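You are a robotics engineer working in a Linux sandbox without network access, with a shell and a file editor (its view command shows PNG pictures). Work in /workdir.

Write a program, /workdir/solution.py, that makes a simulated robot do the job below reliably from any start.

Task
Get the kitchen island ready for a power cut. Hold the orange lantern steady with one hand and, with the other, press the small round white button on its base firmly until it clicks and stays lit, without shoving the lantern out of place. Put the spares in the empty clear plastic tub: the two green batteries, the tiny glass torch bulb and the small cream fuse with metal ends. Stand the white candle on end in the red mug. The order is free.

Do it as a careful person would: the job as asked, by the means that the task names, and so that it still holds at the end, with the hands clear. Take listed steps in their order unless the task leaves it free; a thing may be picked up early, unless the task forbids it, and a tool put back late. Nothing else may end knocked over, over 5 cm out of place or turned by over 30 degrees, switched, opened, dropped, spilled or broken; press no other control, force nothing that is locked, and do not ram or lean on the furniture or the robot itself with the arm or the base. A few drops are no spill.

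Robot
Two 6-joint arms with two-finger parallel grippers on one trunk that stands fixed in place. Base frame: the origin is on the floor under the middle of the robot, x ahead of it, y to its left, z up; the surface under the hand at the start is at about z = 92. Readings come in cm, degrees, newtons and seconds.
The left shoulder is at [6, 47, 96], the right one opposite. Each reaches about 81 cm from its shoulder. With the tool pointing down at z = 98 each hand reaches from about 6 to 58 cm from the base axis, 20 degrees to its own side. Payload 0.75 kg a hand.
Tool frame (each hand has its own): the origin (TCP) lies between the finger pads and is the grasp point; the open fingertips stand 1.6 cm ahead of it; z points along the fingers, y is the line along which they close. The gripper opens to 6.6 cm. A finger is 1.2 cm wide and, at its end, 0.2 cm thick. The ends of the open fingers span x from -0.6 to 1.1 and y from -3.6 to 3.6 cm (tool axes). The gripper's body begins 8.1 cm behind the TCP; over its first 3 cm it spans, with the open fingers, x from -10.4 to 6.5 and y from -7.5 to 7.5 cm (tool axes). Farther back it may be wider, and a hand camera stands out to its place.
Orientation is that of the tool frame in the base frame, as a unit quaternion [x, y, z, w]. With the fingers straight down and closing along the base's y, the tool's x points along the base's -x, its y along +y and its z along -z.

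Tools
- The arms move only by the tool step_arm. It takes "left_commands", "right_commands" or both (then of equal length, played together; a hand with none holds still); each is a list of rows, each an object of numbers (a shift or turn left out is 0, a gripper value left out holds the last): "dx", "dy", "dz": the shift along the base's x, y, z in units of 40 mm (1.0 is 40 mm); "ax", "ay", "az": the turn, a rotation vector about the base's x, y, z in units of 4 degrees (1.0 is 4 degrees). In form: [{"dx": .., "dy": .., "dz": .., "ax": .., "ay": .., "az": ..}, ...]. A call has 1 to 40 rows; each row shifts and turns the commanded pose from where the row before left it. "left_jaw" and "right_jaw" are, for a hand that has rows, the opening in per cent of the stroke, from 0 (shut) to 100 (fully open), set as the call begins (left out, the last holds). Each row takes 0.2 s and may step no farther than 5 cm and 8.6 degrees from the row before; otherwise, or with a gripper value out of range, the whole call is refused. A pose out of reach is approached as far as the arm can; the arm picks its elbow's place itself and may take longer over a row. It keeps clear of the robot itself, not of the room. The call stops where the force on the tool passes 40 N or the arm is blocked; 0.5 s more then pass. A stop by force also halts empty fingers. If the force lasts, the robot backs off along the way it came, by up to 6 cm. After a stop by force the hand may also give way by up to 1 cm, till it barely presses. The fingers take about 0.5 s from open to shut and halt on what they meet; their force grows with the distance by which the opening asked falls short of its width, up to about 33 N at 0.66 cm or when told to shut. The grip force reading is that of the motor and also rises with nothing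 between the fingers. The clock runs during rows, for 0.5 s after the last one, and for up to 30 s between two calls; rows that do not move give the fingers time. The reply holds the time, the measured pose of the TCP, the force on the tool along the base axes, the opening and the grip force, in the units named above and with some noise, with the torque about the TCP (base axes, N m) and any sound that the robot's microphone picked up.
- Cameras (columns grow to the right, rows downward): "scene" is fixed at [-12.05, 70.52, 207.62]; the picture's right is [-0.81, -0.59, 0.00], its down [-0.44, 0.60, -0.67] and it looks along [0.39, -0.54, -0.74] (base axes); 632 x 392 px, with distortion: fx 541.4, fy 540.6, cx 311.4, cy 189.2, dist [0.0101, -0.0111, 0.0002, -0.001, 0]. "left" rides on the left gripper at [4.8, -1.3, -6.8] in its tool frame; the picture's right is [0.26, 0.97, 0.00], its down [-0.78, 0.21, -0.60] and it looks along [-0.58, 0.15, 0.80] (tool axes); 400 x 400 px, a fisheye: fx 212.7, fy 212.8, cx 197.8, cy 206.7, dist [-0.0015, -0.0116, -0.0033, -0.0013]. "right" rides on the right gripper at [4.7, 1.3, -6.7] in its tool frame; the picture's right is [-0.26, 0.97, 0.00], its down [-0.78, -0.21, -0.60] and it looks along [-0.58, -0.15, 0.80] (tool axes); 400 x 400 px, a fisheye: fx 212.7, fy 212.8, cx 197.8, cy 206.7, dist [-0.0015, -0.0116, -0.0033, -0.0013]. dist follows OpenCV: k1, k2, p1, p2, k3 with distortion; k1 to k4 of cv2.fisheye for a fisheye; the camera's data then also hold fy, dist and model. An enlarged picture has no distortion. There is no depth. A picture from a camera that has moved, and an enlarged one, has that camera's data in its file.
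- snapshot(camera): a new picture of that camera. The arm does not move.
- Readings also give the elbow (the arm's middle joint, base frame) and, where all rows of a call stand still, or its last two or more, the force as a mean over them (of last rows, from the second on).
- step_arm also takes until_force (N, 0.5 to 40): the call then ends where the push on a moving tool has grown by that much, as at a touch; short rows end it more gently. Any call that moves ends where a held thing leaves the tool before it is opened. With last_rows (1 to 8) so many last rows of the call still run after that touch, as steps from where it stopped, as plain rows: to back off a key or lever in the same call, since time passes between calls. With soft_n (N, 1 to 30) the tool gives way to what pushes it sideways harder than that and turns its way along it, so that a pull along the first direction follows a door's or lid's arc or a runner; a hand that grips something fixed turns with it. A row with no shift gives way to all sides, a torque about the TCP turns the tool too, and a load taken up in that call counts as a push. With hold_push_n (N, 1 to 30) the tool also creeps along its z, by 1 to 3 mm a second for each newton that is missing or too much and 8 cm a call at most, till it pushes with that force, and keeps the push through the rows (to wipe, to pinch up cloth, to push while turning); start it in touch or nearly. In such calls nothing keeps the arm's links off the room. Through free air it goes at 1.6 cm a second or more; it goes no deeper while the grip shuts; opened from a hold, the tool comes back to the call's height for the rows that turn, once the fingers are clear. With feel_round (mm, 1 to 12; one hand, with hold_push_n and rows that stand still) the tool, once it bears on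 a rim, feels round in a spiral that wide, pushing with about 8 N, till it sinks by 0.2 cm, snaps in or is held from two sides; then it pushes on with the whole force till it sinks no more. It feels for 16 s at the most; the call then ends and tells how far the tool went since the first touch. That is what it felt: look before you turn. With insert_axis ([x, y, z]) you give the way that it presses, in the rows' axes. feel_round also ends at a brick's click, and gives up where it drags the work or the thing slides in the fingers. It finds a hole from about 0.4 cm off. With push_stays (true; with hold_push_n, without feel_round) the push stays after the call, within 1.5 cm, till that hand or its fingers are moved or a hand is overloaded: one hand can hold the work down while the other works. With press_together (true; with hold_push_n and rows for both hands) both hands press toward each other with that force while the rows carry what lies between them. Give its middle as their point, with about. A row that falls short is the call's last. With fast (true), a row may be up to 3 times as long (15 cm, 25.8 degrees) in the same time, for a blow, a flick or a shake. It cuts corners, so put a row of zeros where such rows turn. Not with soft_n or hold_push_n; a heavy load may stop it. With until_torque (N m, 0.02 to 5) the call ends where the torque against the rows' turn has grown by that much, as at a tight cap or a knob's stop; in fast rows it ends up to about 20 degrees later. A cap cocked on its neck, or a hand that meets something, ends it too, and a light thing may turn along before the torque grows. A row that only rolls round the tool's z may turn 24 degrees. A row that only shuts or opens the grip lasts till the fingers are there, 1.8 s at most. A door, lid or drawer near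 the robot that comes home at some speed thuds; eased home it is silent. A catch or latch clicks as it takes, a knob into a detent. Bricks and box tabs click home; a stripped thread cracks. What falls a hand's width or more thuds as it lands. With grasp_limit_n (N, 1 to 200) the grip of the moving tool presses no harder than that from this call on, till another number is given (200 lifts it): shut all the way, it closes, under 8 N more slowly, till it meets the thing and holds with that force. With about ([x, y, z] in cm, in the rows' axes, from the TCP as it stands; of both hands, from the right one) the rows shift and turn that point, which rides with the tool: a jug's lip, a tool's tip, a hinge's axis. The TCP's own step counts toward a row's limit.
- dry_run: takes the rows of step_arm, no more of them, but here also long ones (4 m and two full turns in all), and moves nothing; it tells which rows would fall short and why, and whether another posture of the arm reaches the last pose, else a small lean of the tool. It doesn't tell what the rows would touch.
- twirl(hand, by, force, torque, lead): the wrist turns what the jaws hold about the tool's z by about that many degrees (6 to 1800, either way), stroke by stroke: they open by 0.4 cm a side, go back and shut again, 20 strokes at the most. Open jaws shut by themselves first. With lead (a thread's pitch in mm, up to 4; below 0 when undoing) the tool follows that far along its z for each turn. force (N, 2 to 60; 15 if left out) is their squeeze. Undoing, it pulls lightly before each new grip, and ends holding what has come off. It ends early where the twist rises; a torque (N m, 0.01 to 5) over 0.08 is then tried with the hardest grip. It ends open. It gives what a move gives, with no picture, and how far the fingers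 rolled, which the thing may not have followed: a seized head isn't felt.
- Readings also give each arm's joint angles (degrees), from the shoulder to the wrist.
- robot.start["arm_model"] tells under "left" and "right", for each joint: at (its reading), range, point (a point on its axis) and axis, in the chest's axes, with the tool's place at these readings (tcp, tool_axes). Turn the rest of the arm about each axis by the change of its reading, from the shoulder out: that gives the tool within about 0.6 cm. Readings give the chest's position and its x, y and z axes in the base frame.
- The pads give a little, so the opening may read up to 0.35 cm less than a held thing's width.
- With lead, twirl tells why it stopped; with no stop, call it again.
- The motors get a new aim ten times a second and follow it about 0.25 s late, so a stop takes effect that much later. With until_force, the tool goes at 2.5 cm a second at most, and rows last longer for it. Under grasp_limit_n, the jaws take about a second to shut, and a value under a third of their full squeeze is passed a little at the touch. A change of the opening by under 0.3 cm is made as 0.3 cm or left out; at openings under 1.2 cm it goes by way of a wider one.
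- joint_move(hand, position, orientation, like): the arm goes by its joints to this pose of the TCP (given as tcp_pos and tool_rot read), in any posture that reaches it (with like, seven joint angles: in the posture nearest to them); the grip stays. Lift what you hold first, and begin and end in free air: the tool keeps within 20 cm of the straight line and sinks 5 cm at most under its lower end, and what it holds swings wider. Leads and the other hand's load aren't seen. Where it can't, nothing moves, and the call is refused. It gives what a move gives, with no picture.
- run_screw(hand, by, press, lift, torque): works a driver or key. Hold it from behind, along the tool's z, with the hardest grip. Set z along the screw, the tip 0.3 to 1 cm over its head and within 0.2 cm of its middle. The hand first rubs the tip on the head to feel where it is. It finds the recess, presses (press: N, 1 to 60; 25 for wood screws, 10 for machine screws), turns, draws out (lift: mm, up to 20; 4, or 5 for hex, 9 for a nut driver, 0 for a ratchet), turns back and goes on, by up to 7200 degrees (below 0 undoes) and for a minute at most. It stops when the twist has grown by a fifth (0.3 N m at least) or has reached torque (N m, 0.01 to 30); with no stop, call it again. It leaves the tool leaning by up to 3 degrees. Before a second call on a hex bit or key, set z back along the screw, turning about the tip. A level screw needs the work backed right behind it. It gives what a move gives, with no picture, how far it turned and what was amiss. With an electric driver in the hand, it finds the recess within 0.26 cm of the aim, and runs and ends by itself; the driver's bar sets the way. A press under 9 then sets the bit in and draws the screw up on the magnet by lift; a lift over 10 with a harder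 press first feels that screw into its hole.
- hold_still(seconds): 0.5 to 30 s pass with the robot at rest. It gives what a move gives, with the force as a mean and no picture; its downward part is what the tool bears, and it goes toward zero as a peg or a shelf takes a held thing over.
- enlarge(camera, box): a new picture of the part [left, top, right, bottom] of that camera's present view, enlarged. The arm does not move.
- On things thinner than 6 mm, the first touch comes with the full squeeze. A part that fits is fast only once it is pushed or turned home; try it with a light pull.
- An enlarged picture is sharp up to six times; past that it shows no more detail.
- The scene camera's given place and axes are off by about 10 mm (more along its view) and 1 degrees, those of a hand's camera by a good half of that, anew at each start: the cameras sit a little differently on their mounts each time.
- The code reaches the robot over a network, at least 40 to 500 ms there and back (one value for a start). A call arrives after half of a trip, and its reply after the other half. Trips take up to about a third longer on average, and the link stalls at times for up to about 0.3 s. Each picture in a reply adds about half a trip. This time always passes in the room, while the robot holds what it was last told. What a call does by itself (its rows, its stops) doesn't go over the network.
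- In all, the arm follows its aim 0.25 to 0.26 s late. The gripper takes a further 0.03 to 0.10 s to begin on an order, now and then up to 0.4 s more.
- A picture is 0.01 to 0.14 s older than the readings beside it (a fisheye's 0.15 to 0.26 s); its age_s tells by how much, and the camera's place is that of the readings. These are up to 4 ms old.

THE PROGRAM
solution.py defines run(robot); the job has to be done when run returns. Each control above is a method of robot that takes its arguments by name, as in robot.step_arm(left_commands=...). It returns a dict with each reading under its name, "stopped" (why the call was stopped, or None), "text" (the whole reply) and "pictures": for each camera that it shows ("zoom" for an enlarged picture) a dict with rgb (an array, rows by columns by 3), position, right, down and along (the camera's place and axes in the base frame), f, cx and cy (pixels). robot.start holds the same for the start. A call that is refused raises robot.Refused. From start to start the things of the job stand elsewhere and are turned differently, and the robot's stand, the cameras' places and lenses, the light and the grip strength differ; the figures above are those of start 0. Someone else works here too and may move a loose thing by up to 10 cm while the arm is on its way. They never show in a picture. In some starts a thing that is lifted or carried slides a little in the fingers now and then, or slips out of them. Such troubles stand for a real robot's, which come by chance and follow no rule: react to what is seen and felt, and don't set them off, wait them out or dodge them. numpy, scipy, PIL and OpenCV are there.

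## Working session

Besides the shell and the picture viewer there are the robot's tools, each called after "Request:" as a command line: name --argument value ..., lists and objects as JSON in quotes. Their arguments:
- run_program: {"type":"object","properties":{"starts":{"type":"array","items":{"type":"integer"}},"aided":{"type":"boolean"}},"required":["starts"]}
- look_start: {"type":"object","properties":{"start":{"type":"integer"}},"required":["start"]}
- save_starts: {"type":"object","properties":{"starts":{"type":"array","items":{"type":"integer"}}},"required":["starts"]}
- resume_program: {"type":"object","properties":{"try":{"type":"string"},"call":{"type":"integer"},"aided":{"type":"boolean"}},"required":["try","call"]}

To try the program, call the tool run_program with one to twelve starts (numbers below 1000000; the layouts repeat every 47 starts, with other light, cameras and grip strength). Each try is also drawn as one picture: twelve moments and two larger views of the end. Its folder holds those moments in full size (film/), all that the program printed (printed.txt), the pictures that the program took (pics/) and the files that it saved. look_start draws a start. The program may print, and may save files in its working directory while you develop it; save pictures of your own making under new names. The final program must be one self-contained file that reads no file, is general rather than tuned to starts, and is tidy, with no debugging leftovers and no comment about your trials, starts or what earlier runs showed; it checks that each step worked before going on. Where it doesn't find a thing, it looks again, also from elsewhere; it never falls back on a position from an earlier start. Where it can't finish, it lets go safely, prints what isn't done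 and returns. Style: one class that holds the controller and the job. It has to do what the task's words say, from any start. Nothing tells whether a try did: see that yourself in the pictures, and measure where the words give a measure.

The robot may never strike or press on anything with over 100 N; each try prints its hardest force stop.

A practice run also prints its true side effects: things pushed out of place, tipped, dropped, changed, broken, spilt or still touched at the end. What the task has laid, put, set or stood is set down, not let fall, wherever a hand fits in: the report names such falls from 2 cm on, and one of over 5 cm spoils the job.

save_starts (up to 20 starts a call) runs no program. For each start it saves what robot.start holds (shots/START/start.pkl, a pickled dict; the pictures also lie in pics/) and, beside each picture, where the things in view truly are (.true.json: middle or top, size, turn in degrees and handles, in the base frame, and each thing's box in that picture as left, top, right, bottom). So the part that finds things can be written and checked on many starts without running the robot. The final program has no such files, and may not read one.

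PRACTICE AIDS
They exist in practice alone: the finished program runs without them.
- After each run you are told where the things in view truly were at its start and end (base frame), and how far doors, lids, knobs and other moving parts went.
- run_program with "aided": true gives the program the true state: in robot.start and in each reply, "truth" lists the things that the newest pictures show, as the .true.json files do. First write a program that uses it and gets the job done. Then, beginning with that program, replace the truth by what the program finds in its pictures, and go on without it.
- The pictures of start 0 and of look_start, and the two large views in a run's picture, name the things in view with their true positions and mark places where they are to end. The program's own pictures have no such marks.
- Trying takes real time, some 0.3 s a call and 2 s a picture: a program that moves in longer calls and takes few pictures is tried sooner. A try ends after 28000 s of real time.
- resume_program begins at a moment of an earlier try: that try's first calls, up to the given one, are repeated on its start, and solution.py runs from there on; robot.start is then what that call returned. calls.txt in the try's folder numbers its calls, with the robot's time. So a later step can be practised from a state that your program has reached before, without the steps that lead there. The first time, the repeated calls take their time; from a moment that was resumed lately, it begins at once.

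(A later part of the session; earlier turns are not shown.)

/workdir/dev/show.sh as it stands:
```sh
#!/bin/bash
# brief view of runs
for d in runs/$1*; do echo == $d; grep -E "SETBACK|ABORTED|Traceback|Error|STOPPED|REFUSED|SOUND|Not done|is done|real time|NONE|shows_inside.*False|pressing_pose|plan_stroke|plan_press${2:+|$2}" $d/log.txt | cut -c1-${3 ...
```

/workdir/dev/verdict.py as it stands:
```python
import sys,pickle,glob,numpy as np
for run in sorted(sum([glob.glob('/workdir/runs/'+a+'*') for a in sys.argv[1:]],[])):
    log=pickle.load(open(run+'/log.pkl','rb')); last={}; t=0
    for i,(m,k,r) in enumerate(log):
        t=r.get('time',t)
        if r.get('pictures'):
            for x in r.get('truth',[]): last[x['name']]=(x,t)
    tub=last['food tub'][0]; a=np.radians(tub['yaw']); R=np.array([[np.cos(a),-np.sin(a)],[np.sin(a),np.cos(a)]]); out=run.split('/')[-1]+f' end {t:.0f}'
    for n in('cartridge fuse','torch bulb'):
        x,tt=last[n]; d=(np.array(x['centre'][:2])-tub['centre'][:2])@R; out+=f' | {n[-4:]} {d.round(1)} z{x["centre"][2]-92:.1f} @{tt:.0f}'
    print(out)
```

Request:
run_program --starts '[97,98,105,112,113,114,116,117,121,122]' --aided true

```text
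start 97: the program ran to its end; ended at 575 s after 283 calls; force stops 0; side effects: none; picture: runs/025_start97/film.png
truly, at the start (base frame, cm): wind-up lantern middle [55.7, -4.0, 105.4], turned 176.0 degrees; lantern switch middle [56.2, 2.3, 96.5], slid to -0.0 (shut 0.0, open 0.4); torch battery middle [45.4, 40.9, 95.0], turned -134.0 degrees; food tub middle [54.9, 15.6, 95.5], turned -31.0 degrees; torch battery middle [50.8, 31.3, 95.0], turned 123.0 degrees; torch bulb middle [40.9, 15.1, 92.6], turned 180.0 degrees; cartridge fuse middle [36.3, 19.5, 92.7], turned -25.0 degrees; household candle middle [43.5, -20.3, 93.0], turned 71.0 degrees; red mug middle [49.7, -31.7, 96.5], turned 167.0 degrees
truly, at the end (base frame, cm): wind-up lantern middle [55.8, -4.4, 105.4], turned 168.0 degrees; lantern switch middle [57.1, 1.8, 96.5], slid to -0.0 (shut 0.0, open 0.4); torch battery middle [56.0, 13.6, 95.4], turned -164.0 degrees; food tub middle [55.0, 15.6, 95.5], turned -31.0 degrees; torch battery middle [53.2, 15.6, 95.4], turned 60.0 degrees; cartridge fuse middle [54.6, 18.4, 93.1], turned 63.0 degrees; household candle middle [51.4, -32.0, 100.6], turned -12.0 degrees; red mug middle [49.7, -31.7, 96.5], turned 167.0 degrees
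truly, parts that move: lantern switch slides from 0 (shut) to 4 (open) mm: -0 at the start, -0 to 4 on the way, -0 at the end; lantern crank turns from 0 (shut) to 360 (open) degrees: 0 at the start, -0.6 to 0 on the way, -0.5 at the end; island gadget cupboard right drawer slides from 0 (shut) to 300 (open) mm: 0 at the start, 0 to 0 on the way, 0 at the end; island gadget cupboard left drawer slides from 0 (shut) to 300 (open) mm: 0 at the start, 0 to 0 on the way, 0 at the end; island bowl cupboard right drawer slides from 0 (shut) to 300 (open) mm: 0 at the start, 0 to 0 on the way, 0 at the end; citrus press lever turns from 0 (shut) to 80 (open) degrees: -0 at the start, -0 to -0 on the way, -0 at the end

start 98: the program ran to its end; ended at 656 s after 336 calls; force stops 0; side effects: none; picture: runs/025_start98/film.png
truly, at the start (base frame, cm): wind-up lantern middle [48.1, -21.1, 105.4], turned 67.0 degrees; lantern switch middle [53.9, -23.6, 96.5], slid to -0.0 (shut 0.0, open 0.4); torch battery middle [36.6, 23.7, 95.0], turned -20.0 degrees; food tub middle [52.3, 9.0, 95.5], turned 0.0 degrees; torch battery middle [44.9, 37.2, 95.0], turned -37.0 degrees; torch bulb middle [33.9, -2.1, 92.6], turned -145.0 degrees; cartridge fuse middle [32.9, 11.6, 92.7], turned -102.0 degrees; household candle middle [33.6, -20.3, 93.0], turned 157.0 degrees; red mug middle [43.8, -39.0, 96.5], turned 107.0 degrees; sugar cane stick middle [59.2, 48.0, 93.4], turned -175.0 degrees; sugar cane stick middle [62.8, 48.0, 93.4], turned -4.0 degrees; juice glass middle [62.0, 30.0, 96.8], turned 90.0 degrees
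truly, at the end (base frame, cm): wind-up lantern middle [48.2, -20.8, 105.4], turned 68.0 degrees; lantern switch middle [54.1, -23.2, 96.5], slid to -0.0 (shut 0.0, open 0.4); torch battery middle [54.6, 11.9, 95.4], turned -19.0 degrees; food tub middle [52.1, 9.4, 95.5], turned -2.0 degrees; torch battery middle [49.5, 9.5, 95.4], turned -91.0 degrees; torch bulb middle [55.2, 9.5, 93.0], turned -95.0 degrees; household candle middle [45.0, -41.7, 100.6], turned -131.0 degrees; red mug middle [43.8, -39.0, 96.5], turned 107.0 degrees; sugar cane stick middle [59.2, 48.0, 93.4], turned -175.0 degrees
truly, parts that move: lantern switch slides from 0 (shut) to 4 (open) mm: -0 at the start, -0 to 4 on the way, -0 at the end; island bowl cupboard left drawer slides from 0 (shut) to 300 (open) mm: 0 at the start, 0 to 0 on the way, 0 at the end; cane mill crank turns from 0 (shut) to 360 (open) degrees: -0 at the start, -0 to -0 on the way, -0 at the end; lantern crank turns from 0 (shut) to 360 (open) degrees: 0 at the start, 0 to 0 on the way, 0 at the end; island bowl cupboard right drawer slides from 0 (shut) to 300 (open) mm: 0 at the start, 0 to 0 on the way, 0 at the end; island gadget cupboard right drawer slides from 0 (shut) to 300 (open) mm: 0 at the start, 0 to 0 on the way, 0 at the end; island gadget cupboard left drawer slides from 0 (shut) to 300 (open) mm: 0 at the start, 0 to 0 on the way, 0 at the end; citrus press lever turns from 0 (shut) to 80 (open) degrees: -0 at the start, -0 to -0 on the way, -0 at the end

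start 105: the program ran to its end; ended at 438 s after 269 calls; force stops 0; side effects: none; picture: runs/025_start105/film.png
truly, at the start (base frame, cm): wind-up lantern middle [55.1, -4.6, 105.4], turned -174.0 degrees; lantern switch middle [54.4, 1.7, 96.5], slid to -0.0 (shut 0.0, open 0.4); torch battery middle [39.6, 40.2, 95.0], turned 127.0 degrees; food tub middle [57.6, 27.0, 95.5], turned -3.0 degrees; torch battery middle [48.9, 49.4, 95.0], turned -168.0 degrees; torch bulb middle [47.4, 8.7, 92.6], turned -69.0 degrees; cartridge fuse middle [46.5, 27.9, 92.7], turned 27.0 degrees; household candle middle [40.2, -9.3, 93.0], turned -12.0 degrees; red mug middle [54.4, -29.3, 96.5], turned 108.0 degrees; lantern crank middle [46.3, -5.6, 95.5], turned to 0.0 degrees (shut 0.0, open 360.0); island gadget cupboard right drawer middle [51.8, -46.6, 76.8], slid to 0.0 (shut 0.0, open 30.0)
truly, at the end (base frame, cm): wind-up lantern middle [55.1, -4.6, 105.4], turned -174.0 degrees; lantern switch middle [54.4, 1.8, 96.5], slid to -0.0 (shut 0.0, open 0.4); torch battery middle [55.7, 26.3, 95.4], turned 68.0 degrees; food tub middle [57.6, 27.0, 95.5], turned -3.0 degrees; torch battery middle [58.9, 27.7, 95.4], turned 172.0 degrees; cartridge fuse middle [59.6, 25.2, 93.1], turned 114.0 degrees; household candle middle [55.0, -30.9, 100.6], turned -32.0 degrees; red mug middle [54.4, -29.3, 96.5], turned 108.0 degrees
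truly, parts that move: lantern switch slides from 0 (shut) to 4 (open) mm: -0 at the start, -0 to 4 on the way, -0 at the end; lantern crank turns from 0 (shut) to 360 (open) degrees: 0 at the start, 0 to 0 on the way, -0 at the end; island gadget cupboard right drawer slides from 0 (shut) to 300 (open) mm: 0 at the start, 0 to 0 on the way, 0 at the end; island gadget cupboard left drawer slides from 0 (shut) to 300 (open) mm: 0 at the start, 0 to 0 on the way, 0 at the end; island bowl cupboard right drawer slides from 0 (shut) to 300 (open) mm: 0 at the start, 0 to 0 on the way, 0 at the end

start 112: the program ran to its end; ended at 458 s after 242 calls; force stops 0; side effects: none; picture: runs/025_start112/film.png
truly, at the start (base frame, cm): wind-up lantern middle [55.2, -17.1, 105.4], turned -110.0 degrees; lantern switch middle [49.2, -14.9, 96.5], slid to -0.0 (shut 0.0, open 0.4); torch battery middle [43.8, 28.9, 95.0], turned 62.0 degrees; food tub middle [56.5, 10.2, 95.5], turned -80.0 degrees; torch battery middle [48.6, 21.5, 95.0], turned -150.0 degrees; torch bulb middle [37.6, -7.4, 92.6], turned 53.0 degrees; cartridge fuse middle [37.1, 20.6, 92.7], turned -131.0 degrees; household candle middle [50.9, -32.8, 93.1], turned -75.0 degrees; red mug middle [52.8, -46.4, 96.5], turned 40.0 degrees; sugar cane stick middle [64.2, 43.0, 93.4], turned -176.0 degrees
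truly, at the end (base frame, cm): wind-up lantern middle [55.3, -17.2, 105.4], turned -110.0 degrees; lantern switch middle [49.3, -15.0, 96.5], slid to -0.0 (shut 0.0, open 0.4); torch battery middle [53.6, 13.4, 95.4], turned 60.0 degrees; food tub middle [56.3, 10.8, 95.5], turned -82.0 degrees; torch battery middle [55.2, 9.8, 95.4], turned -170.0 degrees; cartridge fuse middle [57.7, 12.3, 93.1], turned -159.0 degrees; household candle middle [51.2, -47.6, 100.6], turned 13.0 degrees; red mug middle [52.8, -46.4, 96.5], turned 40.0 degrees
truly, parts that move: lantern switch slides from 0 (shut) to 4 (open) mm: -0 at the start, -0 to 4 on the way, -0 at the end; island bowl cupboard left drawer slides from 0 (shut) to 300 (open) mm: 0 at the start, 0 to 0 on the way, 0 at the end; island bowl cupboard right drawer slides from 0 (shut) to 300 (open) mm: 0 at the start, 0 to 0 on the way, 0 at the end; lantern crank turns from 0 (shut) to 360 (open) degrees: 0.1 at the start, 0.1 to 0.1 on the way, 0.1 at the end; island gadget cupboard left drawer slides from 0 (shut) to 300 (open) mm: 0 at the start, 0 to 0 on the way, 0 at the end; citrus press lever turns from 0 (shut) to 80 (open) degrees: -0 at the start, -0 to -0 on the way, -0 at the end

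start 113: the program ran to its end; ended at 1502 s after 803 calls; force stops 0; side effects: none; picture: runs/025_start113/film.png
truly, at the start (base frame, cm): wind-up lantern middle [54.1, -10.4, 105.4], turned 58.0 degrees; lantern switch middle [59.5, -13.8, 96.5], slid to -0.0 (shut 0.0, open 0.4); torch battery middle [48.1, 27.5, 95.0], turned -143.0 degrees; food tub middle [53.7, 7.3, 95.5], turned 81.0 degrees; torch battery middle [57.8, 18.6, 95.0], turned 18.0 degrees; torch bulb middle [43.3, -11.4, 92.6], turned 27.0 degrees; cartridge fuse middle [44.7, 10.3, 92.7], turned -177.0 degrees; household candle middle [37.9, -33.0, 93.0], turned 176.0 degrees; red mug middle [54.9, -26.8, 96.5], turned -103.0 degrees; lantern crank middle [58.8, -2.8, 95.5], turned to 0.0 degrees (shut 0.0, open 360.0); sugar cane stick middle [64.2, 43.0, 93.4], turned -176.0 degrees
truly, at the end (base frame, cm): wind-up lantern middle [54.1, -10.3, 105.4], turned 57.0 degrees; lantern switch middle [59.4, -13.8, 96.5], slid to -0.0 (shut 0.0, open 0.4); torch battery middle [42.9, 18.2, 95.0], turned -159.0 degrees; food tub middle [54.5, 7.1, 95.5], turned 80.0 degrees; torch battery middle [45.4, 27.7, 95.0], turned 20.0 degrees; torch bulb middle [44.1, 36.4, 92.6], turned 37.0 degrees; cartridge fuse middle [49.1, 42.9, 92.7], turned -170.0 degrees; household candle middle [37.9, -33.0, 93.0], turned 176.0 degrees; red mug middle [54.9, -26.8, 96.5], turned -103.0 degrees; juice glass middle [67.0, -33.0, 96.8], turned 90.0 degrees; side plate middle [75.0, -51.0, 93.0], turned 90.0 degrees; fried plantain piece middle [77.4, -48.6, 93.9], turned 90.0 degrees; lantern crank middle [58.9, -2.9, 95.5], turned to 0.0 degrees (shut 0.0, open 360.0);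 juice glass middle [68.0, -10.0, 96.8], turned 90.0 degrees; fried plantain piece middle [77.4, -53.4, 93.9], turned 90.0 degrees
truly, parts that move: lantern switch slides from 0 (shut) to 4 (open) mm: -0 at the start, -0 to -0 on the way, -0 at the end; lantern crank turns from 0 (shut) to 360 (open) degrees: 0 at the start, 0 to 0 on the way, 0 at the end; island bowl cupboard left drawer slides from 0 (shut) to 300 (open) mm: 0 at the start, 0 to 0 on the way, 0 at the end; island bowl cupboard right drawer slides from 0 (shut) to 300 (open) mm: 0 at the start, 0 to 0 on the way, 0 at the end; island gadget cupboard right drawer slides from 0 (shut) to 300 (open) mm: 0 at the start, 0 to 0 on the way, 0 at the end; island gadget cupboard left drawer slides from 0 (shut) to 300 (open) mm: 0 at the start, 0 to 0 on the way, 0 at the end; cane mill crank turns from 0 (shut) to 360 (open) degrees: -0 at the start, -0 to -0 on the way, -0 at the end
aborted

start 114: the program ran to its end; ended at 538 s after 281 calls; force stops 0; side effects: none; picture: runs/025_start114/film.png
truly, at the start (base frame, cm): wind-up lantern middle [56.8, 4.1, 105.4], turned -120.0 degrees; torch battery middle [53.2, 35.9, 95.0], turned -124.0 degrees; food tub middle [59.0, 24.0, 95.5], turned -6.0 degrees; torch battery middle [56.3, 44.5, 95.0], turned 59.0 degrees; torch bulb middle [41.6, 7.2, 92.6], turned -114.0 degrees; cartridge fuse middle [42.4, 27.7, 92.7], turned -94.0 degrees; household candle middle [43.4, -15.8, 93.0], turned 162.0 degrees; red mug middle [58.6, -19.6, 96.5], turned -45.0 degrees
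truly, at the end (base frame, cm): wind-up lantern middle [57.1, 4.1, 105.4], turned -119.0 degrees; lantern switch middle [51.5, 7.2, 96.5], slid to -0.0 (shut 0.0, open 0.4); torch battery middle [57.9, 22.2, 95.4], turned -73.0 degrees; food tub middle [59.0, 24.0, 95.5], turned -6.0 degrees; torch battery middle [56.9, 25.9, 95.4], turned 44.0 degrees; torch bulb middle [62.0, 22.7, 93.0], turned -110.0 degrees; cartridge fuse middle [61.6, 26.3, 93.1], turned 106.0 degrees; household candle middle [57.6, -18.5, 100.6], turned -97.0 degrees; red mug middle [58.6, -19.6, 96.5], turned -45.0 degrees
truly, parts that move: lantern switch slides from 0 (shut) to 4 (open) mm: -0 at the start, -0 to 4 on the way, -0 at the end; lantern crank turns from 0 (shut) to 360 (open) degrees: 0 at the start, 0 to 0 on the way, -0 at the end; island gadget cupboard right drawer slides from 0 (shut) to 300 (open) mm: 0 at the start, 0 to 0 on the way, 0 at the end; island bowl cupboard right drawer slides from 0 (shut) to 300 (open) mm: 0 at the start, 0 to 0 on the way, 0 at the end; island gadget cupboard left drawer slides from 0 (shut) to 300 (open) mm: 0 at the start, 0 to 0 on the way, 0 at the end

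start 116: the program ran to its end; ended at 640 s after 331 calls; force stops 0; side effects: none; picture: runs/025_start116/film.png
truly, at the start (base frame, cm): wind-up lantern middle [48.4, -12.6, 105.4], turned 66.0 degrees; torch battery middle [39.5, 25.5, 95.0], turned -57.0 degrees; food tub middle [48.1, 8.5, 95.5], turned 165.0 degrees; torch battery middle [53.1, 23.7, 95.0], turned 25.0 degrees; torch bulb middle [33.0, 0.8, 92.6], turned 20.0 degrees; cartridge fuse middle [36.1, 16.9, 92.7], turned -143.0 degrees; household candle middle [37.5, -16.9, 93.0], turned 0.0 degrees; red mug middle [49.1, -38.5, 96.5], turned 63.0 degrees; sugar cane stick middle [59.2, 48.0, 93.4], turned -176.0 degrees; sugar cane stick middle [62.8, 48.0, 93.4], turned -4.0 degrees; juice glass middle [62.0, 30.0, 96.8], turned 90.0 degrees; juice glass middle [62.0, -28.0, 96.8], turned 90.0 degrees; sugar cane stick middle [66.8, 48.0, 93.4], turned -4.0 degrees; fried plantain piece middle [67.6, -48.4, 93.9], turned 90.0 degrees; fried plantain piece middle [67.6, -43.6, 93.9], turned 90.0 degrees; island bowl cupboard left drawer middle [46.8, 61.7, 76.8], slid to 0.0 (shut 0.0, open 30.0)
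truly, at the end (base frame, cm): wind-up lantern middle [47.9, -12.1, 105.4], turned 70.0 degrees; lantern switch middle [53.8, -14.3, 96.5], slid to -0.0 (shut 0.0, open 0.4); torch battery middle [48.2, 10.4, 95.4], turned -84.0 degrees; food tub middle [48.1, 8.5, 95.5], turned 165.0 degrees; torch battery middle [46.8, 7.4, 95.4], turned 15.0 degrees; cartridge fuse middle [51.2, 10.0, 93.1], turned 169.0 degrees; household candle middle [54.5, -47.5, 100.6], turned -152.0 degrees; red mug middle [54.8, -46.0, 96.5], turned 63.0 degrees; sugar cane stick middle [59.2, 48.0, 93.4], turned -176.0 degrees
truly, parts that move: island bowl cupboard left drawer slides from 0 (shut) to 300 (open) mm: 0 at the start, 0 to 0 on the way, 0 at the end; island gadget cupboard right drawer slides from 0 (shut) to 300 (open) mm: 0 at the start, 0 to 0 on the way, 0 at the end; lantern switch slides from 0 (shut) to 4 (open) mm: -0 at the start, -0 to 4 on the way, -0 at the end; cane mill crank turns from 0 (shut) to 360 (open) degrees: -0 at the start, -0 to -0 on the way, -0 at the end; island bowl cupboard right drawer slides from 0 (shut) to 300 (open) mm: 0 at the start, 0 to 0 on the way, 0 at the end; lantern crank turns from 0 (shut) to 360 (open) degrees: 0 at the start, 0 to 0 on the way, 0 at the end; island gadget cupboard left drawer slides from 0 (shut) to 300 (open) mm: 0 at the start, 0 to 0 on the way, 0 at the end; kitchen scale tare button slides from 0 (shut) to 2 (open) mm: -0 at the start, -0 to -0 on the way, -0 at the end

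start 117: the program ran to its end; ended at 460 s after 261 calls; force stops 0; side effects: none; picture: runs/025_start117/film.png
truly, at the start (base frame, cm): wind-up lantern middle [49.7, -10.5, 105.4], turned -1.0 degrees; lantern switch middle [49.6, -16.8, 96.5], slid to -0.0 (shut 0.0, open 0.4); torch battery middle [39.6, 26.6, 95.0], turned -117.0 degrees; food tub middle [52.7, 4.2, 95.5], turned 166.0 degrees; torch battery middle [52.4, 27.4, 95.0], turned 9.0 degrees; torch bulb middle [36.3, -1.6, 92.6], turned 175.0 degrees; cartridge fuse middle [55.8, 20.7, 92.7], turned -83.0 degrees; household candle middle [50.0, -27.5, 93.0], turned 91.0 degrees; red mug middle [46.4, -37.8, 96.5], turned 41.0 degrees; sugar cane stick middle [64.2, 53.0, 93.4], turned -176.0 degrees; juice glass middle [67.0, 35.0, 96.8], turned 90.0 degrees; sugar cane stick middle [67.8, 53.0, 93.4], turned -4.0 degrees
truly, at the end (base frame, cm): wind-up lantern middle [49.8, -10.7, 105.4], turned -2.0 degrees; lantern switch middle [49.6, -17.0, 96.5], slid to -0.0 (shut 0.0, open 0.4); torch battery middle [55.6, 5.3, 95.4], turned 159.0 degrees; food tub middle [52.7, 4.5, 95.5], turned 165.0 degrees; torch battery middle [51.3, 6.6, 95.4], turned -42.0 degrees; cartridge fuse middle [54.5, 1.8, 93.1], turned -108.0 degrees; household candle middle [47.1, -38.8, 100.6], turned -101.0 degrees; red mug middle [46.4, -37.8, 96.5], turned 40.0 degrees
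truly, parts that move: lantern switch slides from 0 (shut) to 4 (open) mm: -0 at the start, -0 to 4 on the way, -0 at the end; island bowl cupboard right drawer slides from 0 (shut) to 300 (open) mm: 0 at the start, 0 to 0 on the way, 0 at the end; lantern crank turns from 0 (shut) to 360 (open) degrees: 0 at the start, 0 to 0.1 on the way, 0.1 at the end; island gadget cupboard right drawer slides from 0 (shut) to 300 (open) mm: 0 at the start, 0 to 0 on the way, 0 at the end; island gadget cupboard left drawer slides from 0 (shut) to 300 (open) mm: 0 at the start, 0 to 0 on the way, 0 at the end

start 121: the program ran to its end; ended at 613 s after 307 calls; force stops 0; side effects: none; picture: runs/025_start121/film.png
truly, at the start (base frame, cm): wind-up lantern middle [53.0, -18.4, 105.4], turned 172.0 degrees; torch battery middle [43.8, 28.9, 95.0], turned -108.0 degrees; food tub middle [53.2, 3.9, 95.5], turned 101.0 degrees; torch battery middle [58.4, 31.1, 95.0], turned 34.0 degrees; torch bulb middle [40.3, 4.1, 92.6], turned -173.0 degrees; cartridge fuse middle [37.9, 11.7, 92.7], turned 164.0 degrees; household candle middle [39.9, -34.9, 93.0], turned -37.0 degrees; red mug middle [56.4, -33.7, 96.5], turned 106.0 degrees; lantern crank middle [44.2, -17.1, 95.5], turned to 0.0 degrees (shut 0.0, open 360.0)
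truly, at the end (base frame, cm): wind-up lantern middle [53.0, -19.0, 105.4], turned 172.0 degrees; lantern switch middle [53.8, -12.7, 96.5], slid to -0.0 (shut 0.0, open 0.4); torch battery middle [51.5, 6.0, 95.4], turned -137.0 degrees; food tub middle [53.2, 3.9, 95.5], turned 101.0 degrees; torch battery middle [53.4, 2.3, 95.4], turned 31.0 degrees; torch bulb middle [56.0, 0.7, 93.0], turned -134.0 degrees; cartridge fuse middle [56.5, 3.3, 93.1], turned -159.0 degrees; household candle middle [57.0, -35.2, 100.6], turned -22.0 degrees; red mug middle [56.4, -33.7, 96.5], turned 106.0 degrees; lantern crank middle [44.2, -17.7, 95.5], turned to 0.3 degrees (shut 0.0, open 360.0)
truly, parts that move: lantern crank turns from 0 (shut) to 360 (open) degrees: 0 at the start, 0 to 0.3 on the way, 0.3 at the end; lantern switch slides from 0 (shut) to 4 (open) mm: -0 at the start, -0 to 4 on the way, -0 at the end; island bowl cupboard left drawer slides from 0 (shut) to 300 (open) mm: 0 at the start, 0 to 0 on the way, 0 at the end; cane mill crank turns from 0 (shut) to 360 (open) degrees: -0 at the start, -0 to -0 on the way, -0 at the end; island bowl cupboard right drawer slides from 0 (shut) to 300 (open) mm: 0 at the start, 0 to 0 on the way, 0 at the end; island gadget cupboard left drawer slides from 0 (shut) to 300 (open) mm: 0 at the start, 0 to 0 on the way, 0 at the end; island gadget cupboard right drawer slides from 0 (shut) to 300 (open) mm: 0 at the start, 0 to 0 on the way, 0 at the end

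start 122: the program ran to its end; ended at 507 s after 257 calls; force stops 0; side effects: none; picture: runs/025_start122/film.png
truly, at the start (base frame, cm): wind-up lantern middle [48.6, -10.5, 105.4], turned -177.0 degrees; lantern switch middle [48.3, -4.2, 96.5], slid to -0.0 (shut 0.0, open 0.4); torch battery middle [36.9, 39.1, 95.0], turned -169.0 degrees; food tub middle [49.7, 20.5, 95.5], turned -177.0 degrees; torch battery middle [54.0, 31.2, 95.0], turned -139.0 degrees; torch bulb middle [47.1, 11.2, 92.6], turned -51.0 degrees; cartridge fuse middle [31.4, 24.4, 92.7], turned -152.0 degrees; household candle middle [34.2, -6.7, 93.0], turned 164.0 degrees; red mug middle [44.9, -33.2, 96.5], turned 9.0 degrees; lantern crank middle [39.7, -10.9, 95.5], turned to 0.0 degrees (shut 0.0, open 360.0); island gadget cupboard right drawer middle [46.8, -51.7, 76.8], slid to 0.0 (shut 0.0, open 30.0); coconut piece middle [63.7, 19.3, 93.1], turned 96.0 degrees; coconut piece middle [63.7, 24.7, 93.1], turned 105.0 degrees; fried plantain piece middle [67.6, -38.4, 93.9], turned 90.0 degrees; juice glass middle [63.0, 5.0, 96.8], turned 90.0 degrees
truly, at the end (base frame, cm): wind-up lantern middle [48.6, -10.5, 105.4], turned -177.0 degrees; lantern switch middle [48.3, -4.2, 96.5], slid to -0.0 (shut 0.0, open 0.4); torch battery middle [53.2, 19.7, 95.4], turned 104.0 degrees; food tub middle [49.9, 20.4, 95.5], turned -177.0 degrees; torch battery middle [46.5, 20.5, 95.4], turned -126.0 degrees; cartridge fuse middle [49.4, 19.6, 93.1], turned -30.0 degrees; household candle middle [43.4, -33.5, 100.6], turned -143.0 degrees; red mug middle [44.9, -33.2, 96.5], turned 9.0 degrees; juice glass middle [62.0, 40.0, 96.8], turned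 90.0 degrees
truly, parts that move: lantern switch slides from 0 (shut) to 4 (open) mm: -0 at the start, -0 to 4 on the way, -0 at the end; lantern crank turns from 0 (shut) to 360 (open) degrees: 0 at the start, -0.1 to 0 on the way, -0.1 at the end; island gadget cupboard right drawer slides from 0 (shut) to 300 (open) mm: 0 at the start, 0 to 0 on the way, 0 at the end; island bowl cupboard right drawer slides from 0 (shut) to 300 (open) mm: 0 at the start, 0 to 0 on the way, 0 at the end; island gadget cupboard left drawer slides from 0 (shut) to 300 (open) mm: 0 at the start, 0 to 0 on the way, 0 at the end
```

```bash
cd /workdir; python3 dev/verdict.py 025; bash dev/show.sh 025 | grep -v -E "plan_press|shows_inside" | cut -c1-130 | awk '/start113/{f=1} /start114/{f=0} !f'
```

```text
025_start105 end 438 | fuse [ 2.1 -1.7] z1.1 @438 | bulb [3.7 2.4] z1.0 @394
025_start112 end 458 | fuse [-1.3  1.6] z1.1 @458 | bulb [2.8 2.1] z0.9 @401
025_start113 end 1502 | fuse [34.3 11.5] z0.7 @1496 | bulb [27.  15.3] z0.6 @1496
025_start114 end 537 | fuse [2.3 2.6] z1.1 @537 | bulb [ 3.1 -1. ] z1.0 @537
025_start116 end 640 | fuse [-2.6 -2.3] z1.1 @640 | bulb [-2.9  2.3] z1.0 @509
025_start117 end 459 | fuse [-2.4  2.1] z1.1 @459 | bulb [-3.7  3.7] z1.0 @349
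025_start121 end 612 | fuse [-1.2 -3.1] z1.1 @612 | bulb [-3.7 -2.1] z1.0 @612
025_start122 end 506 | fuse [0.5 0.8] z1.1 @506 | bulb [-3.7  4.4] z1.0 @336
025_start97 end 574 | fuse [-1.8  2.2] z1.1 @574 | bulb [3.4 3.9] z1.0 @477
025_start98 end 656 | fuse [ 1.5 -2.1] z1.1 @519 | bulb [3.1 0.2] z1.0 @656
== runs/025_start105
 106    186s SETBACK the battery comes to rest too high
 176    291s SETBACK the candle does not show where it was
 218    365s  pressing_pose lantern(55.3,-4.5,0.0,-175) -> lantern(55.3,-4.5,0.0,-175)
   SOUND 244 heard click
The job is done.
real time 822 cpu 69
== runs/025_start112
 188    363s  pressing_pose lantern(54.4,-17.7,0.0,-111) -> lantern(54.4,-17.7,0.0,-111)
   SOUND 217 heard click
The job is done.
real time 854 cpu 64
== runs/025_start114
  33     82s SETBACK the fuse does not show where it was
 180    367s SETBACK the grip on the candle failed
 226    448s  pressing_pose lantern(57.2,4.0,0.0,-119) -> lantern(57.2,4.0,0.0,-119)
   SOUND 255 heard click
The job is done.
real time 946 cpu 69
== runs/025_start116
  59    120s SETBACK the bulb does not show where it was
 154    283s SETBACK the candle's end cannot be seen
 195    360s  pressing_pose lantern(48.8,-12.0,0.0,66) -> lantern(48.8,-12.0,0.0,243)
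 196    360s  plan_stroke left 2/30 lift 0 cost 9.6 y_z -0.99
 196    360s  plan_stroke right 19/30 lift 0 cost 0.8 y_z 0.92
 219    438s  plan_stroke left 2/12 lift 0 cost 9.8 y_z -1.00
 219    438s  plan_stroke right 12/12 lift 0 cost 0.4 y_z 0.18
   SOUND 264 heard click
 287    551s  plan_stroke left 1/30 lift 0 cost 20.3 y_z -1.00
 287    551s  plan_stroke right 13/30 lift 0 cost 0.6 y_z 0.26
 308    592s  plan_stroke left 3/17 lift 0 cost 6.4 y_z -0.94
 308    592s  plan_stroke right 17/17 lift 0 cost 0.6 y_z 0.93
The job is done.
real time 1162 cpu 119
== runs/025_start117
 181    336s  pressing_pose lantern(49.4,-10.8,0.0,-2) -> lantern(49.4,-10.8,0.0,-2)
   SOUND 210 heard click
 230    405s  route NONE
 230    405s SETBACK the right arm has no clear way
 236    419s  plan_stroke left 1/3 lift 0 cost 19.8 y_z 1.00
 236    419s  plan_stroke right 3/3 lift 0 cost 1.7 y_z -0.07
The job is done.
real time 849 cpu 67
== runs/025_start121
 185    351s  pressing_pose lantern(53.2,-18.0,0.0,172) -> lantern(53.2,-18.0,0.0,207)
 186    351s  plan_stroke right 7/7 lift 0 cost 0.6 y_z 0.03
   STOPPED 200 stopped in row 5 (right hand): the held thing left the tool; the commanded pose is now the measured one
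 200    402s SETBACK the right arm was stopped: stopped in row 5 (right hand): the held thing left the tool; the commanded pose is
 204    407s SETBACK the lantern has slipped out of the right hand
 218    442s  pressing_pose lantern(53.2,-18.7,0.0,177) -> lantern(53.2,-18.0,0.0,216)
 219    442s  plan_stroke right 7/7 lift 0 cost 0.6 y_z -0.01
   SOUND 264 heard click
 285    572s  plan_stroke right 8/8 lift 0 cost 0.6 y_z -0.01
The job is done.
real time 1074 cpu 86
== runs/025_start122
  92    196s SETBACK the battery does not show where it was
 203    413s  pressing_pose lantern(49.2,-10.7,0.0,-176) -> lantern(49.2,-10.7,0.0,-176)
   SOUND 231 heard click
The job is done.
real time 910 cpu 70
== runs/025_start97
 191    390s  pressing_pose lantern(55.5,-4.0,0.0,175) -> lantern(55.5,-4.0,0.0,234)
 192    390s  plan_stroke left 4/10 lift 0 cost 4.9 y_z 1.00
 192    390s  plan_stroke right 10/10 lift 0 cost 0.9 y_z 0.58
   SOUND 237 heard click
 260    528s  plan_stroke left 4/10 lift 0 cost 4.4 y_z 0.98
 260    528s  plan_stroke right 10/10 lift 0 cost 0.9 y_z 0.61
The job is done.
real time 969 cpu 74
== runs/025_start98
 191    363s  pressing_pose lantern(47.9,-21.5,0.0,67) -> lantern(47.9,-21.5,0.0,207)
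 193    363s  plan_stroke right 22/24 lift 0 cost 0.6 y_z -0.83
 218    448s  plan_stroke right 3/3 lift 0 cost 1.4 y_z 0.00
   SOUND 265 heard click
 287    566s  plan_stroke right 22/24 lift 0 cost 0.6 y_z 0.88
 311    617s  plan_stroke right 3/3 lift 0 cost 1.4 y_z -0.00
The job is done.
real time 1170 cpu 107
```

```bash
cd /workdir; head -90 runs/025_start113/log.txt | cut -c1-170; grep -c SETBACK runs/025_start113/log.txt; grep SETBACK runs/025_start113/log.txt | cut -c12-90 | sort | uniq -c
```

```text
  29     46s stock 9 views; edge 35.75 scene [ 0.84 -0.54 -0.91 -0.21 -1.13  0.89]
  29     46s    lantern(54.7,-10.3,0.0,58) 0.60 err(0.6,0.1,0) z13.4 t0
  29     46s    mug(56.0,-24.8,0.0,-104) 0.54 err(0.6,0.1,-1) z4.5 t0
  29     46s    battery(48.4,27.6,0.0,0) 0.54 err(0.3,0.1,143) z3.0 t0
  29     46s    battery(58.3,18.7,0.0,0) 0.46 err(0.5,0.1,-18) z3.0 t0
  29     46s    tub(69.5,21.7,0.0,71) 0.58 err(15.8,14.4,-10) z3.5 t0
  29     46s    candle(38.3,-33.0,0.0,86) 0.79 err(0.4,-0.0,-180) z1.0 t0
  29     46s    fuse(45.1,10.4,0.0,-87) 0.49 err(0.4,0.1,0) z0.7 t0
  29     46s    bulb(43.8,-11.4,0.0,-67) 0.66 err(0.5,-0.0,-4) z0.6 t0
  29     46s recover
  31     63s deliver fuse tub
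  31     63s  check_delivery tub
  31     63s  pick fuse .
  31     63s   plan left 1239 grasps -> tub inf at [68.14 25.7   2.45] z [ 0.61 -0.29 -0.73] roll 0.15
  31     63s   plan right 170 grasps -> tub inf at [66.18 21.19  3.49] z [-0.71 -0.12 -0.69] roll -0.27
  31     63s   plan left 10821 grasps -> tub inf at [68.49 20.13  0.89] z [-0.18 -0.12 -0.98] roll -0.07
  31     63s   plan right 1529 grasps -> tub inf at [69.51 23.15  2.75] z [ 0.59  0.43 -0.69] roll -0.32
  31     63s   plan left 1200 grasps -> worktop 4.4 at [50.43 39.85  0.  ] z [ 0.05 -0.19 -0.98] roll -0.00
  31     63s   plan right 163 grasps -> worktop 15.8 at [43.89  2.39  0.  ] z [ 0.68  0.29 -0.67] roll -0.00
  31     63s   take left fuse *
  32     80s    jaw left 2.8 -> 2.81 F 0.1 tip [29.43 46.45 27.27] z [ 0.35 -0.   -0.94] q [ -2. -30.  91.   1.  99.  -2.]
  34     85s    confirm fuse(45.1,10.4,0.0,-87) -> fuse(45.0,10.4,0.0,-86) 0.65 reg err(0.3,0.1,1) z0.7 t0
  36     87s    confirm fuse(45.0,10.4,0.0,-86) -> fuse(45.1,10.4,0.0,-88) 0.53 reg err(0.4,0.1,-1) z0.7 t0
  38     91s    jaw left 0 -> 1.28 F 19.6 tip [44.9  10.06  0.09] z [ 0.01 -0.2  -0.98] q [ -40.   32.   68.   -9.   73. -130.]
  40     94s  put left tub
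  40     94s   plan left 1 grasps -> tub inf at [67.12 18.84  0.99] z [ 0.16  0.09 -0.98] roll -0.00
  40     94s  put left worktop
  40     94s   plan left 1 grasps -> worktop 4.4 at [49.89 40.35  0.  ] z [ 0.11 -0.17 -0.98] roll -0.00
  47    107s   lowered [-0.03 -0.04  0.02] width 1.28
  47    107s   release left 2.4
  48    108s    jaw left 2.4 -> 2.38 F 0.0 tip [49.87 40.18  0.09] z [ 0.11 -0.17 -0.98] q [  -4.   15.   96.  -10.   63. -122.]
  51    113s SETBACK the fuse has to be gripped anew
  51    113s recover
  54    119s deliver fuse tub
  54    119s  check_delivery tub
  54    119s  pick fuse .
  54    119s   plan left 1425 grasps -> tub inf at [70.8  21.48  0.91] z [-0.06  0.14 -0.99] roll -0.09
  54    119s   plan right 0 grasps -> tub None
  54    119s   plan left 12564 grasps -> tub inf at [70.09 23.69  2.49] z [ 0.18 -0.06 -0.98] roll 0.18
  54    119s   plan right 0 grasps -> tub None
  54    119s   plan left 1404 grasps -> worktop 4.6 at [45.1  36.02  0.  ] z [ 0.01  0.01 -1.  ] roll -0.02
  54    119s   plan right 0 grasps -> worktop None
  54    119s   take left fuse *
  55    129s    jaw left 2.8 -> 2.79 F 0.1 tip [26.67 46.93 27.  ] z [ 0.34 -0.01 -0.94] q [  0. -35.  94.  -0. 101.   0.]
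  57    134s    confirm fuse(49.9,40.3,0.0,-58) -> fuse(49.9,40.5,0.0,-59) 0.57 reg err(0.3,0.0,-1) z0.7 t0
  60    137s    confirm fuse(49.9,40.5,0.0,-59) -> fuse(49.9,40.5,0.0,-59) 0.55 reg err(0.3,0.0,-1) z0.7 t0
  62    141s    jaw left 0 -> 1.28 F 19.5 tip [49.92 40.63  0.04] z [ 0.02  0.01 -1.  ] q [  -8.   19.   89.    1.   72. -129.]
  65    145s  put left tub
  65    145s   plan left 1 grasps -> tub inf at [71.59 22.37  1.94] z [-0.01 -0.22 -0.98] roll -0.02
  65    145s  put left worktop
  65    145s   plan left 1 grasps -> worktop 3.4 at [49.88 39.96  0.  ] z [ 0.01  0.01 -1.  ] roll -0.02
  72    156s   lowered [ 0.13 -0.02  0.07] width 1.28
  72    156s   release left 2.4
  73    158s    jaw left 2.4 -> 2.36 F 0.0 tip [49.92 39.96  0.01] z [ 0.01  0.01 -1.  ] q [  -9.   19.   88.    1.   73. -128.]
  75    161s SETBACK the fuse has to be gripped anew
  75    161s recover
  78    167s deliver fuse tub
  78    167s  check_delivery tub
  78    167s  pick fuse .
  78    167s   plan left 1397 grasps -> tub inf at [66.83 22.85  2.58] z [ 0.01  0.03 -1.  ] roll -0.16
  78    167s   plan right 0 grasps -> tub None
  78    167s   plan left 12492 grasps -> tub inf at [68.29 24.61  1.1 ] z [ 0.53 -0.35 -0.77] roll 0.01
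  78    167s   plan right 0 grasps -> tub None
  78    167s   plan left 1408 grasps -> worktop 4.9 at [43.95 35.44  0.  ] z [ 0.    0.06 -1.  ] roll 0.01
  78    167s   plan right 0 grasps -> worktop None
  78    167s   take left fuse *
  79    177s    jaw left 2.8 -> 2.79 F 0.0 tip [26.67 47.13 27.09] z [ 0.34 -0.02 -0.94] q [  2. -35.  94.  -2. 101.   2.]
  81    182s    confirm fuse(50.0,39.9,0.0,-61) -> fuse(50.2,39.9,0.0,-62) 0.57 reg err(0.3,0.0,-0) z0.7 t0
  83    184s    confirm fuse(50.2,39.9,0.0,-62) -> fuse(50.2,39.9,0.0,-62) 0.53 reg err(0.3,-0.0,0) z0.7 t0
  86    189s    jaw left 0 -> 1.29 F 19.1 tip [50.06 39.9   0.03] z [-0.04  0.05 -1.  ] q [ -10.   22.   84.    3.   77. -131.]
  89    193s  put left tub
  89    193s   plan left 1 grasps -> tub inf at [66.65 24.2   1.21] z [ 0.16  0.04 -0.99] roll 0.01
  89    193s  put left worktop
  89    193s   plan left 1 grasps -> worktop 3.5 at [49.17 39.84  0.  ] z [-0.04  0.04 -1.  ] roll 0.01
  99    207s   lowered [ 0.2   0.24 -0.03] width 1.28
  99    207s   release left 2.4
 100    209s    jaw left 2.4 -> 2.4 F 0.2 tip [49.4  40.13  0.01] z [-0.03  0.05 -1.  ] q [ -10.   20.   87.    3.   75. -130.]
 102    212s SETBACK the fuse has to be gripped anew
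 102    212s recover
 105    218s deliver fuse tub
 105    218s  check_delivery tub
 105    218s  pick fuse .
 105    218s   plan left 1365 grasps -> tub inf at [67.09 18.3   0.8 ] z [ 0.57 -0.2  -0.8 ] roll -0.03
 105    218s   plan right 0 grasps -> tub None
 105    218s   plan left 12425 grasps -> tub inf at [71.7  21.93  3.6 ] z [ 0.11 -0.12 -0.99] roll 0.18
 105    218s   plan right 0 grasps -> tub None
 105    218s   plan left 1412 grasps -> worktop 4.9 at [45.09 34.87  0.  ] z [-0.01 -0.09 -1.  ] roll 0.01
 105    218s   plan right 0 grasps -> worktop None
 105    218s   take left fuse *
 106    228s    jaw left 2.8 -> 2.79 F 0.1 tip [26.85 46.84 26.89] z [ 0.34 -0.01 -0.94] q [  0. -35.  95.  -1. 100.   0.]
29
     14 s SETBACK the battery has to be gripped anew
      7 s SETBACK the bulb has to be gripped anew
      1 s SETBACK the candle does not show where it was
      7 s SETBACK the fuse has to be gripped anew
```

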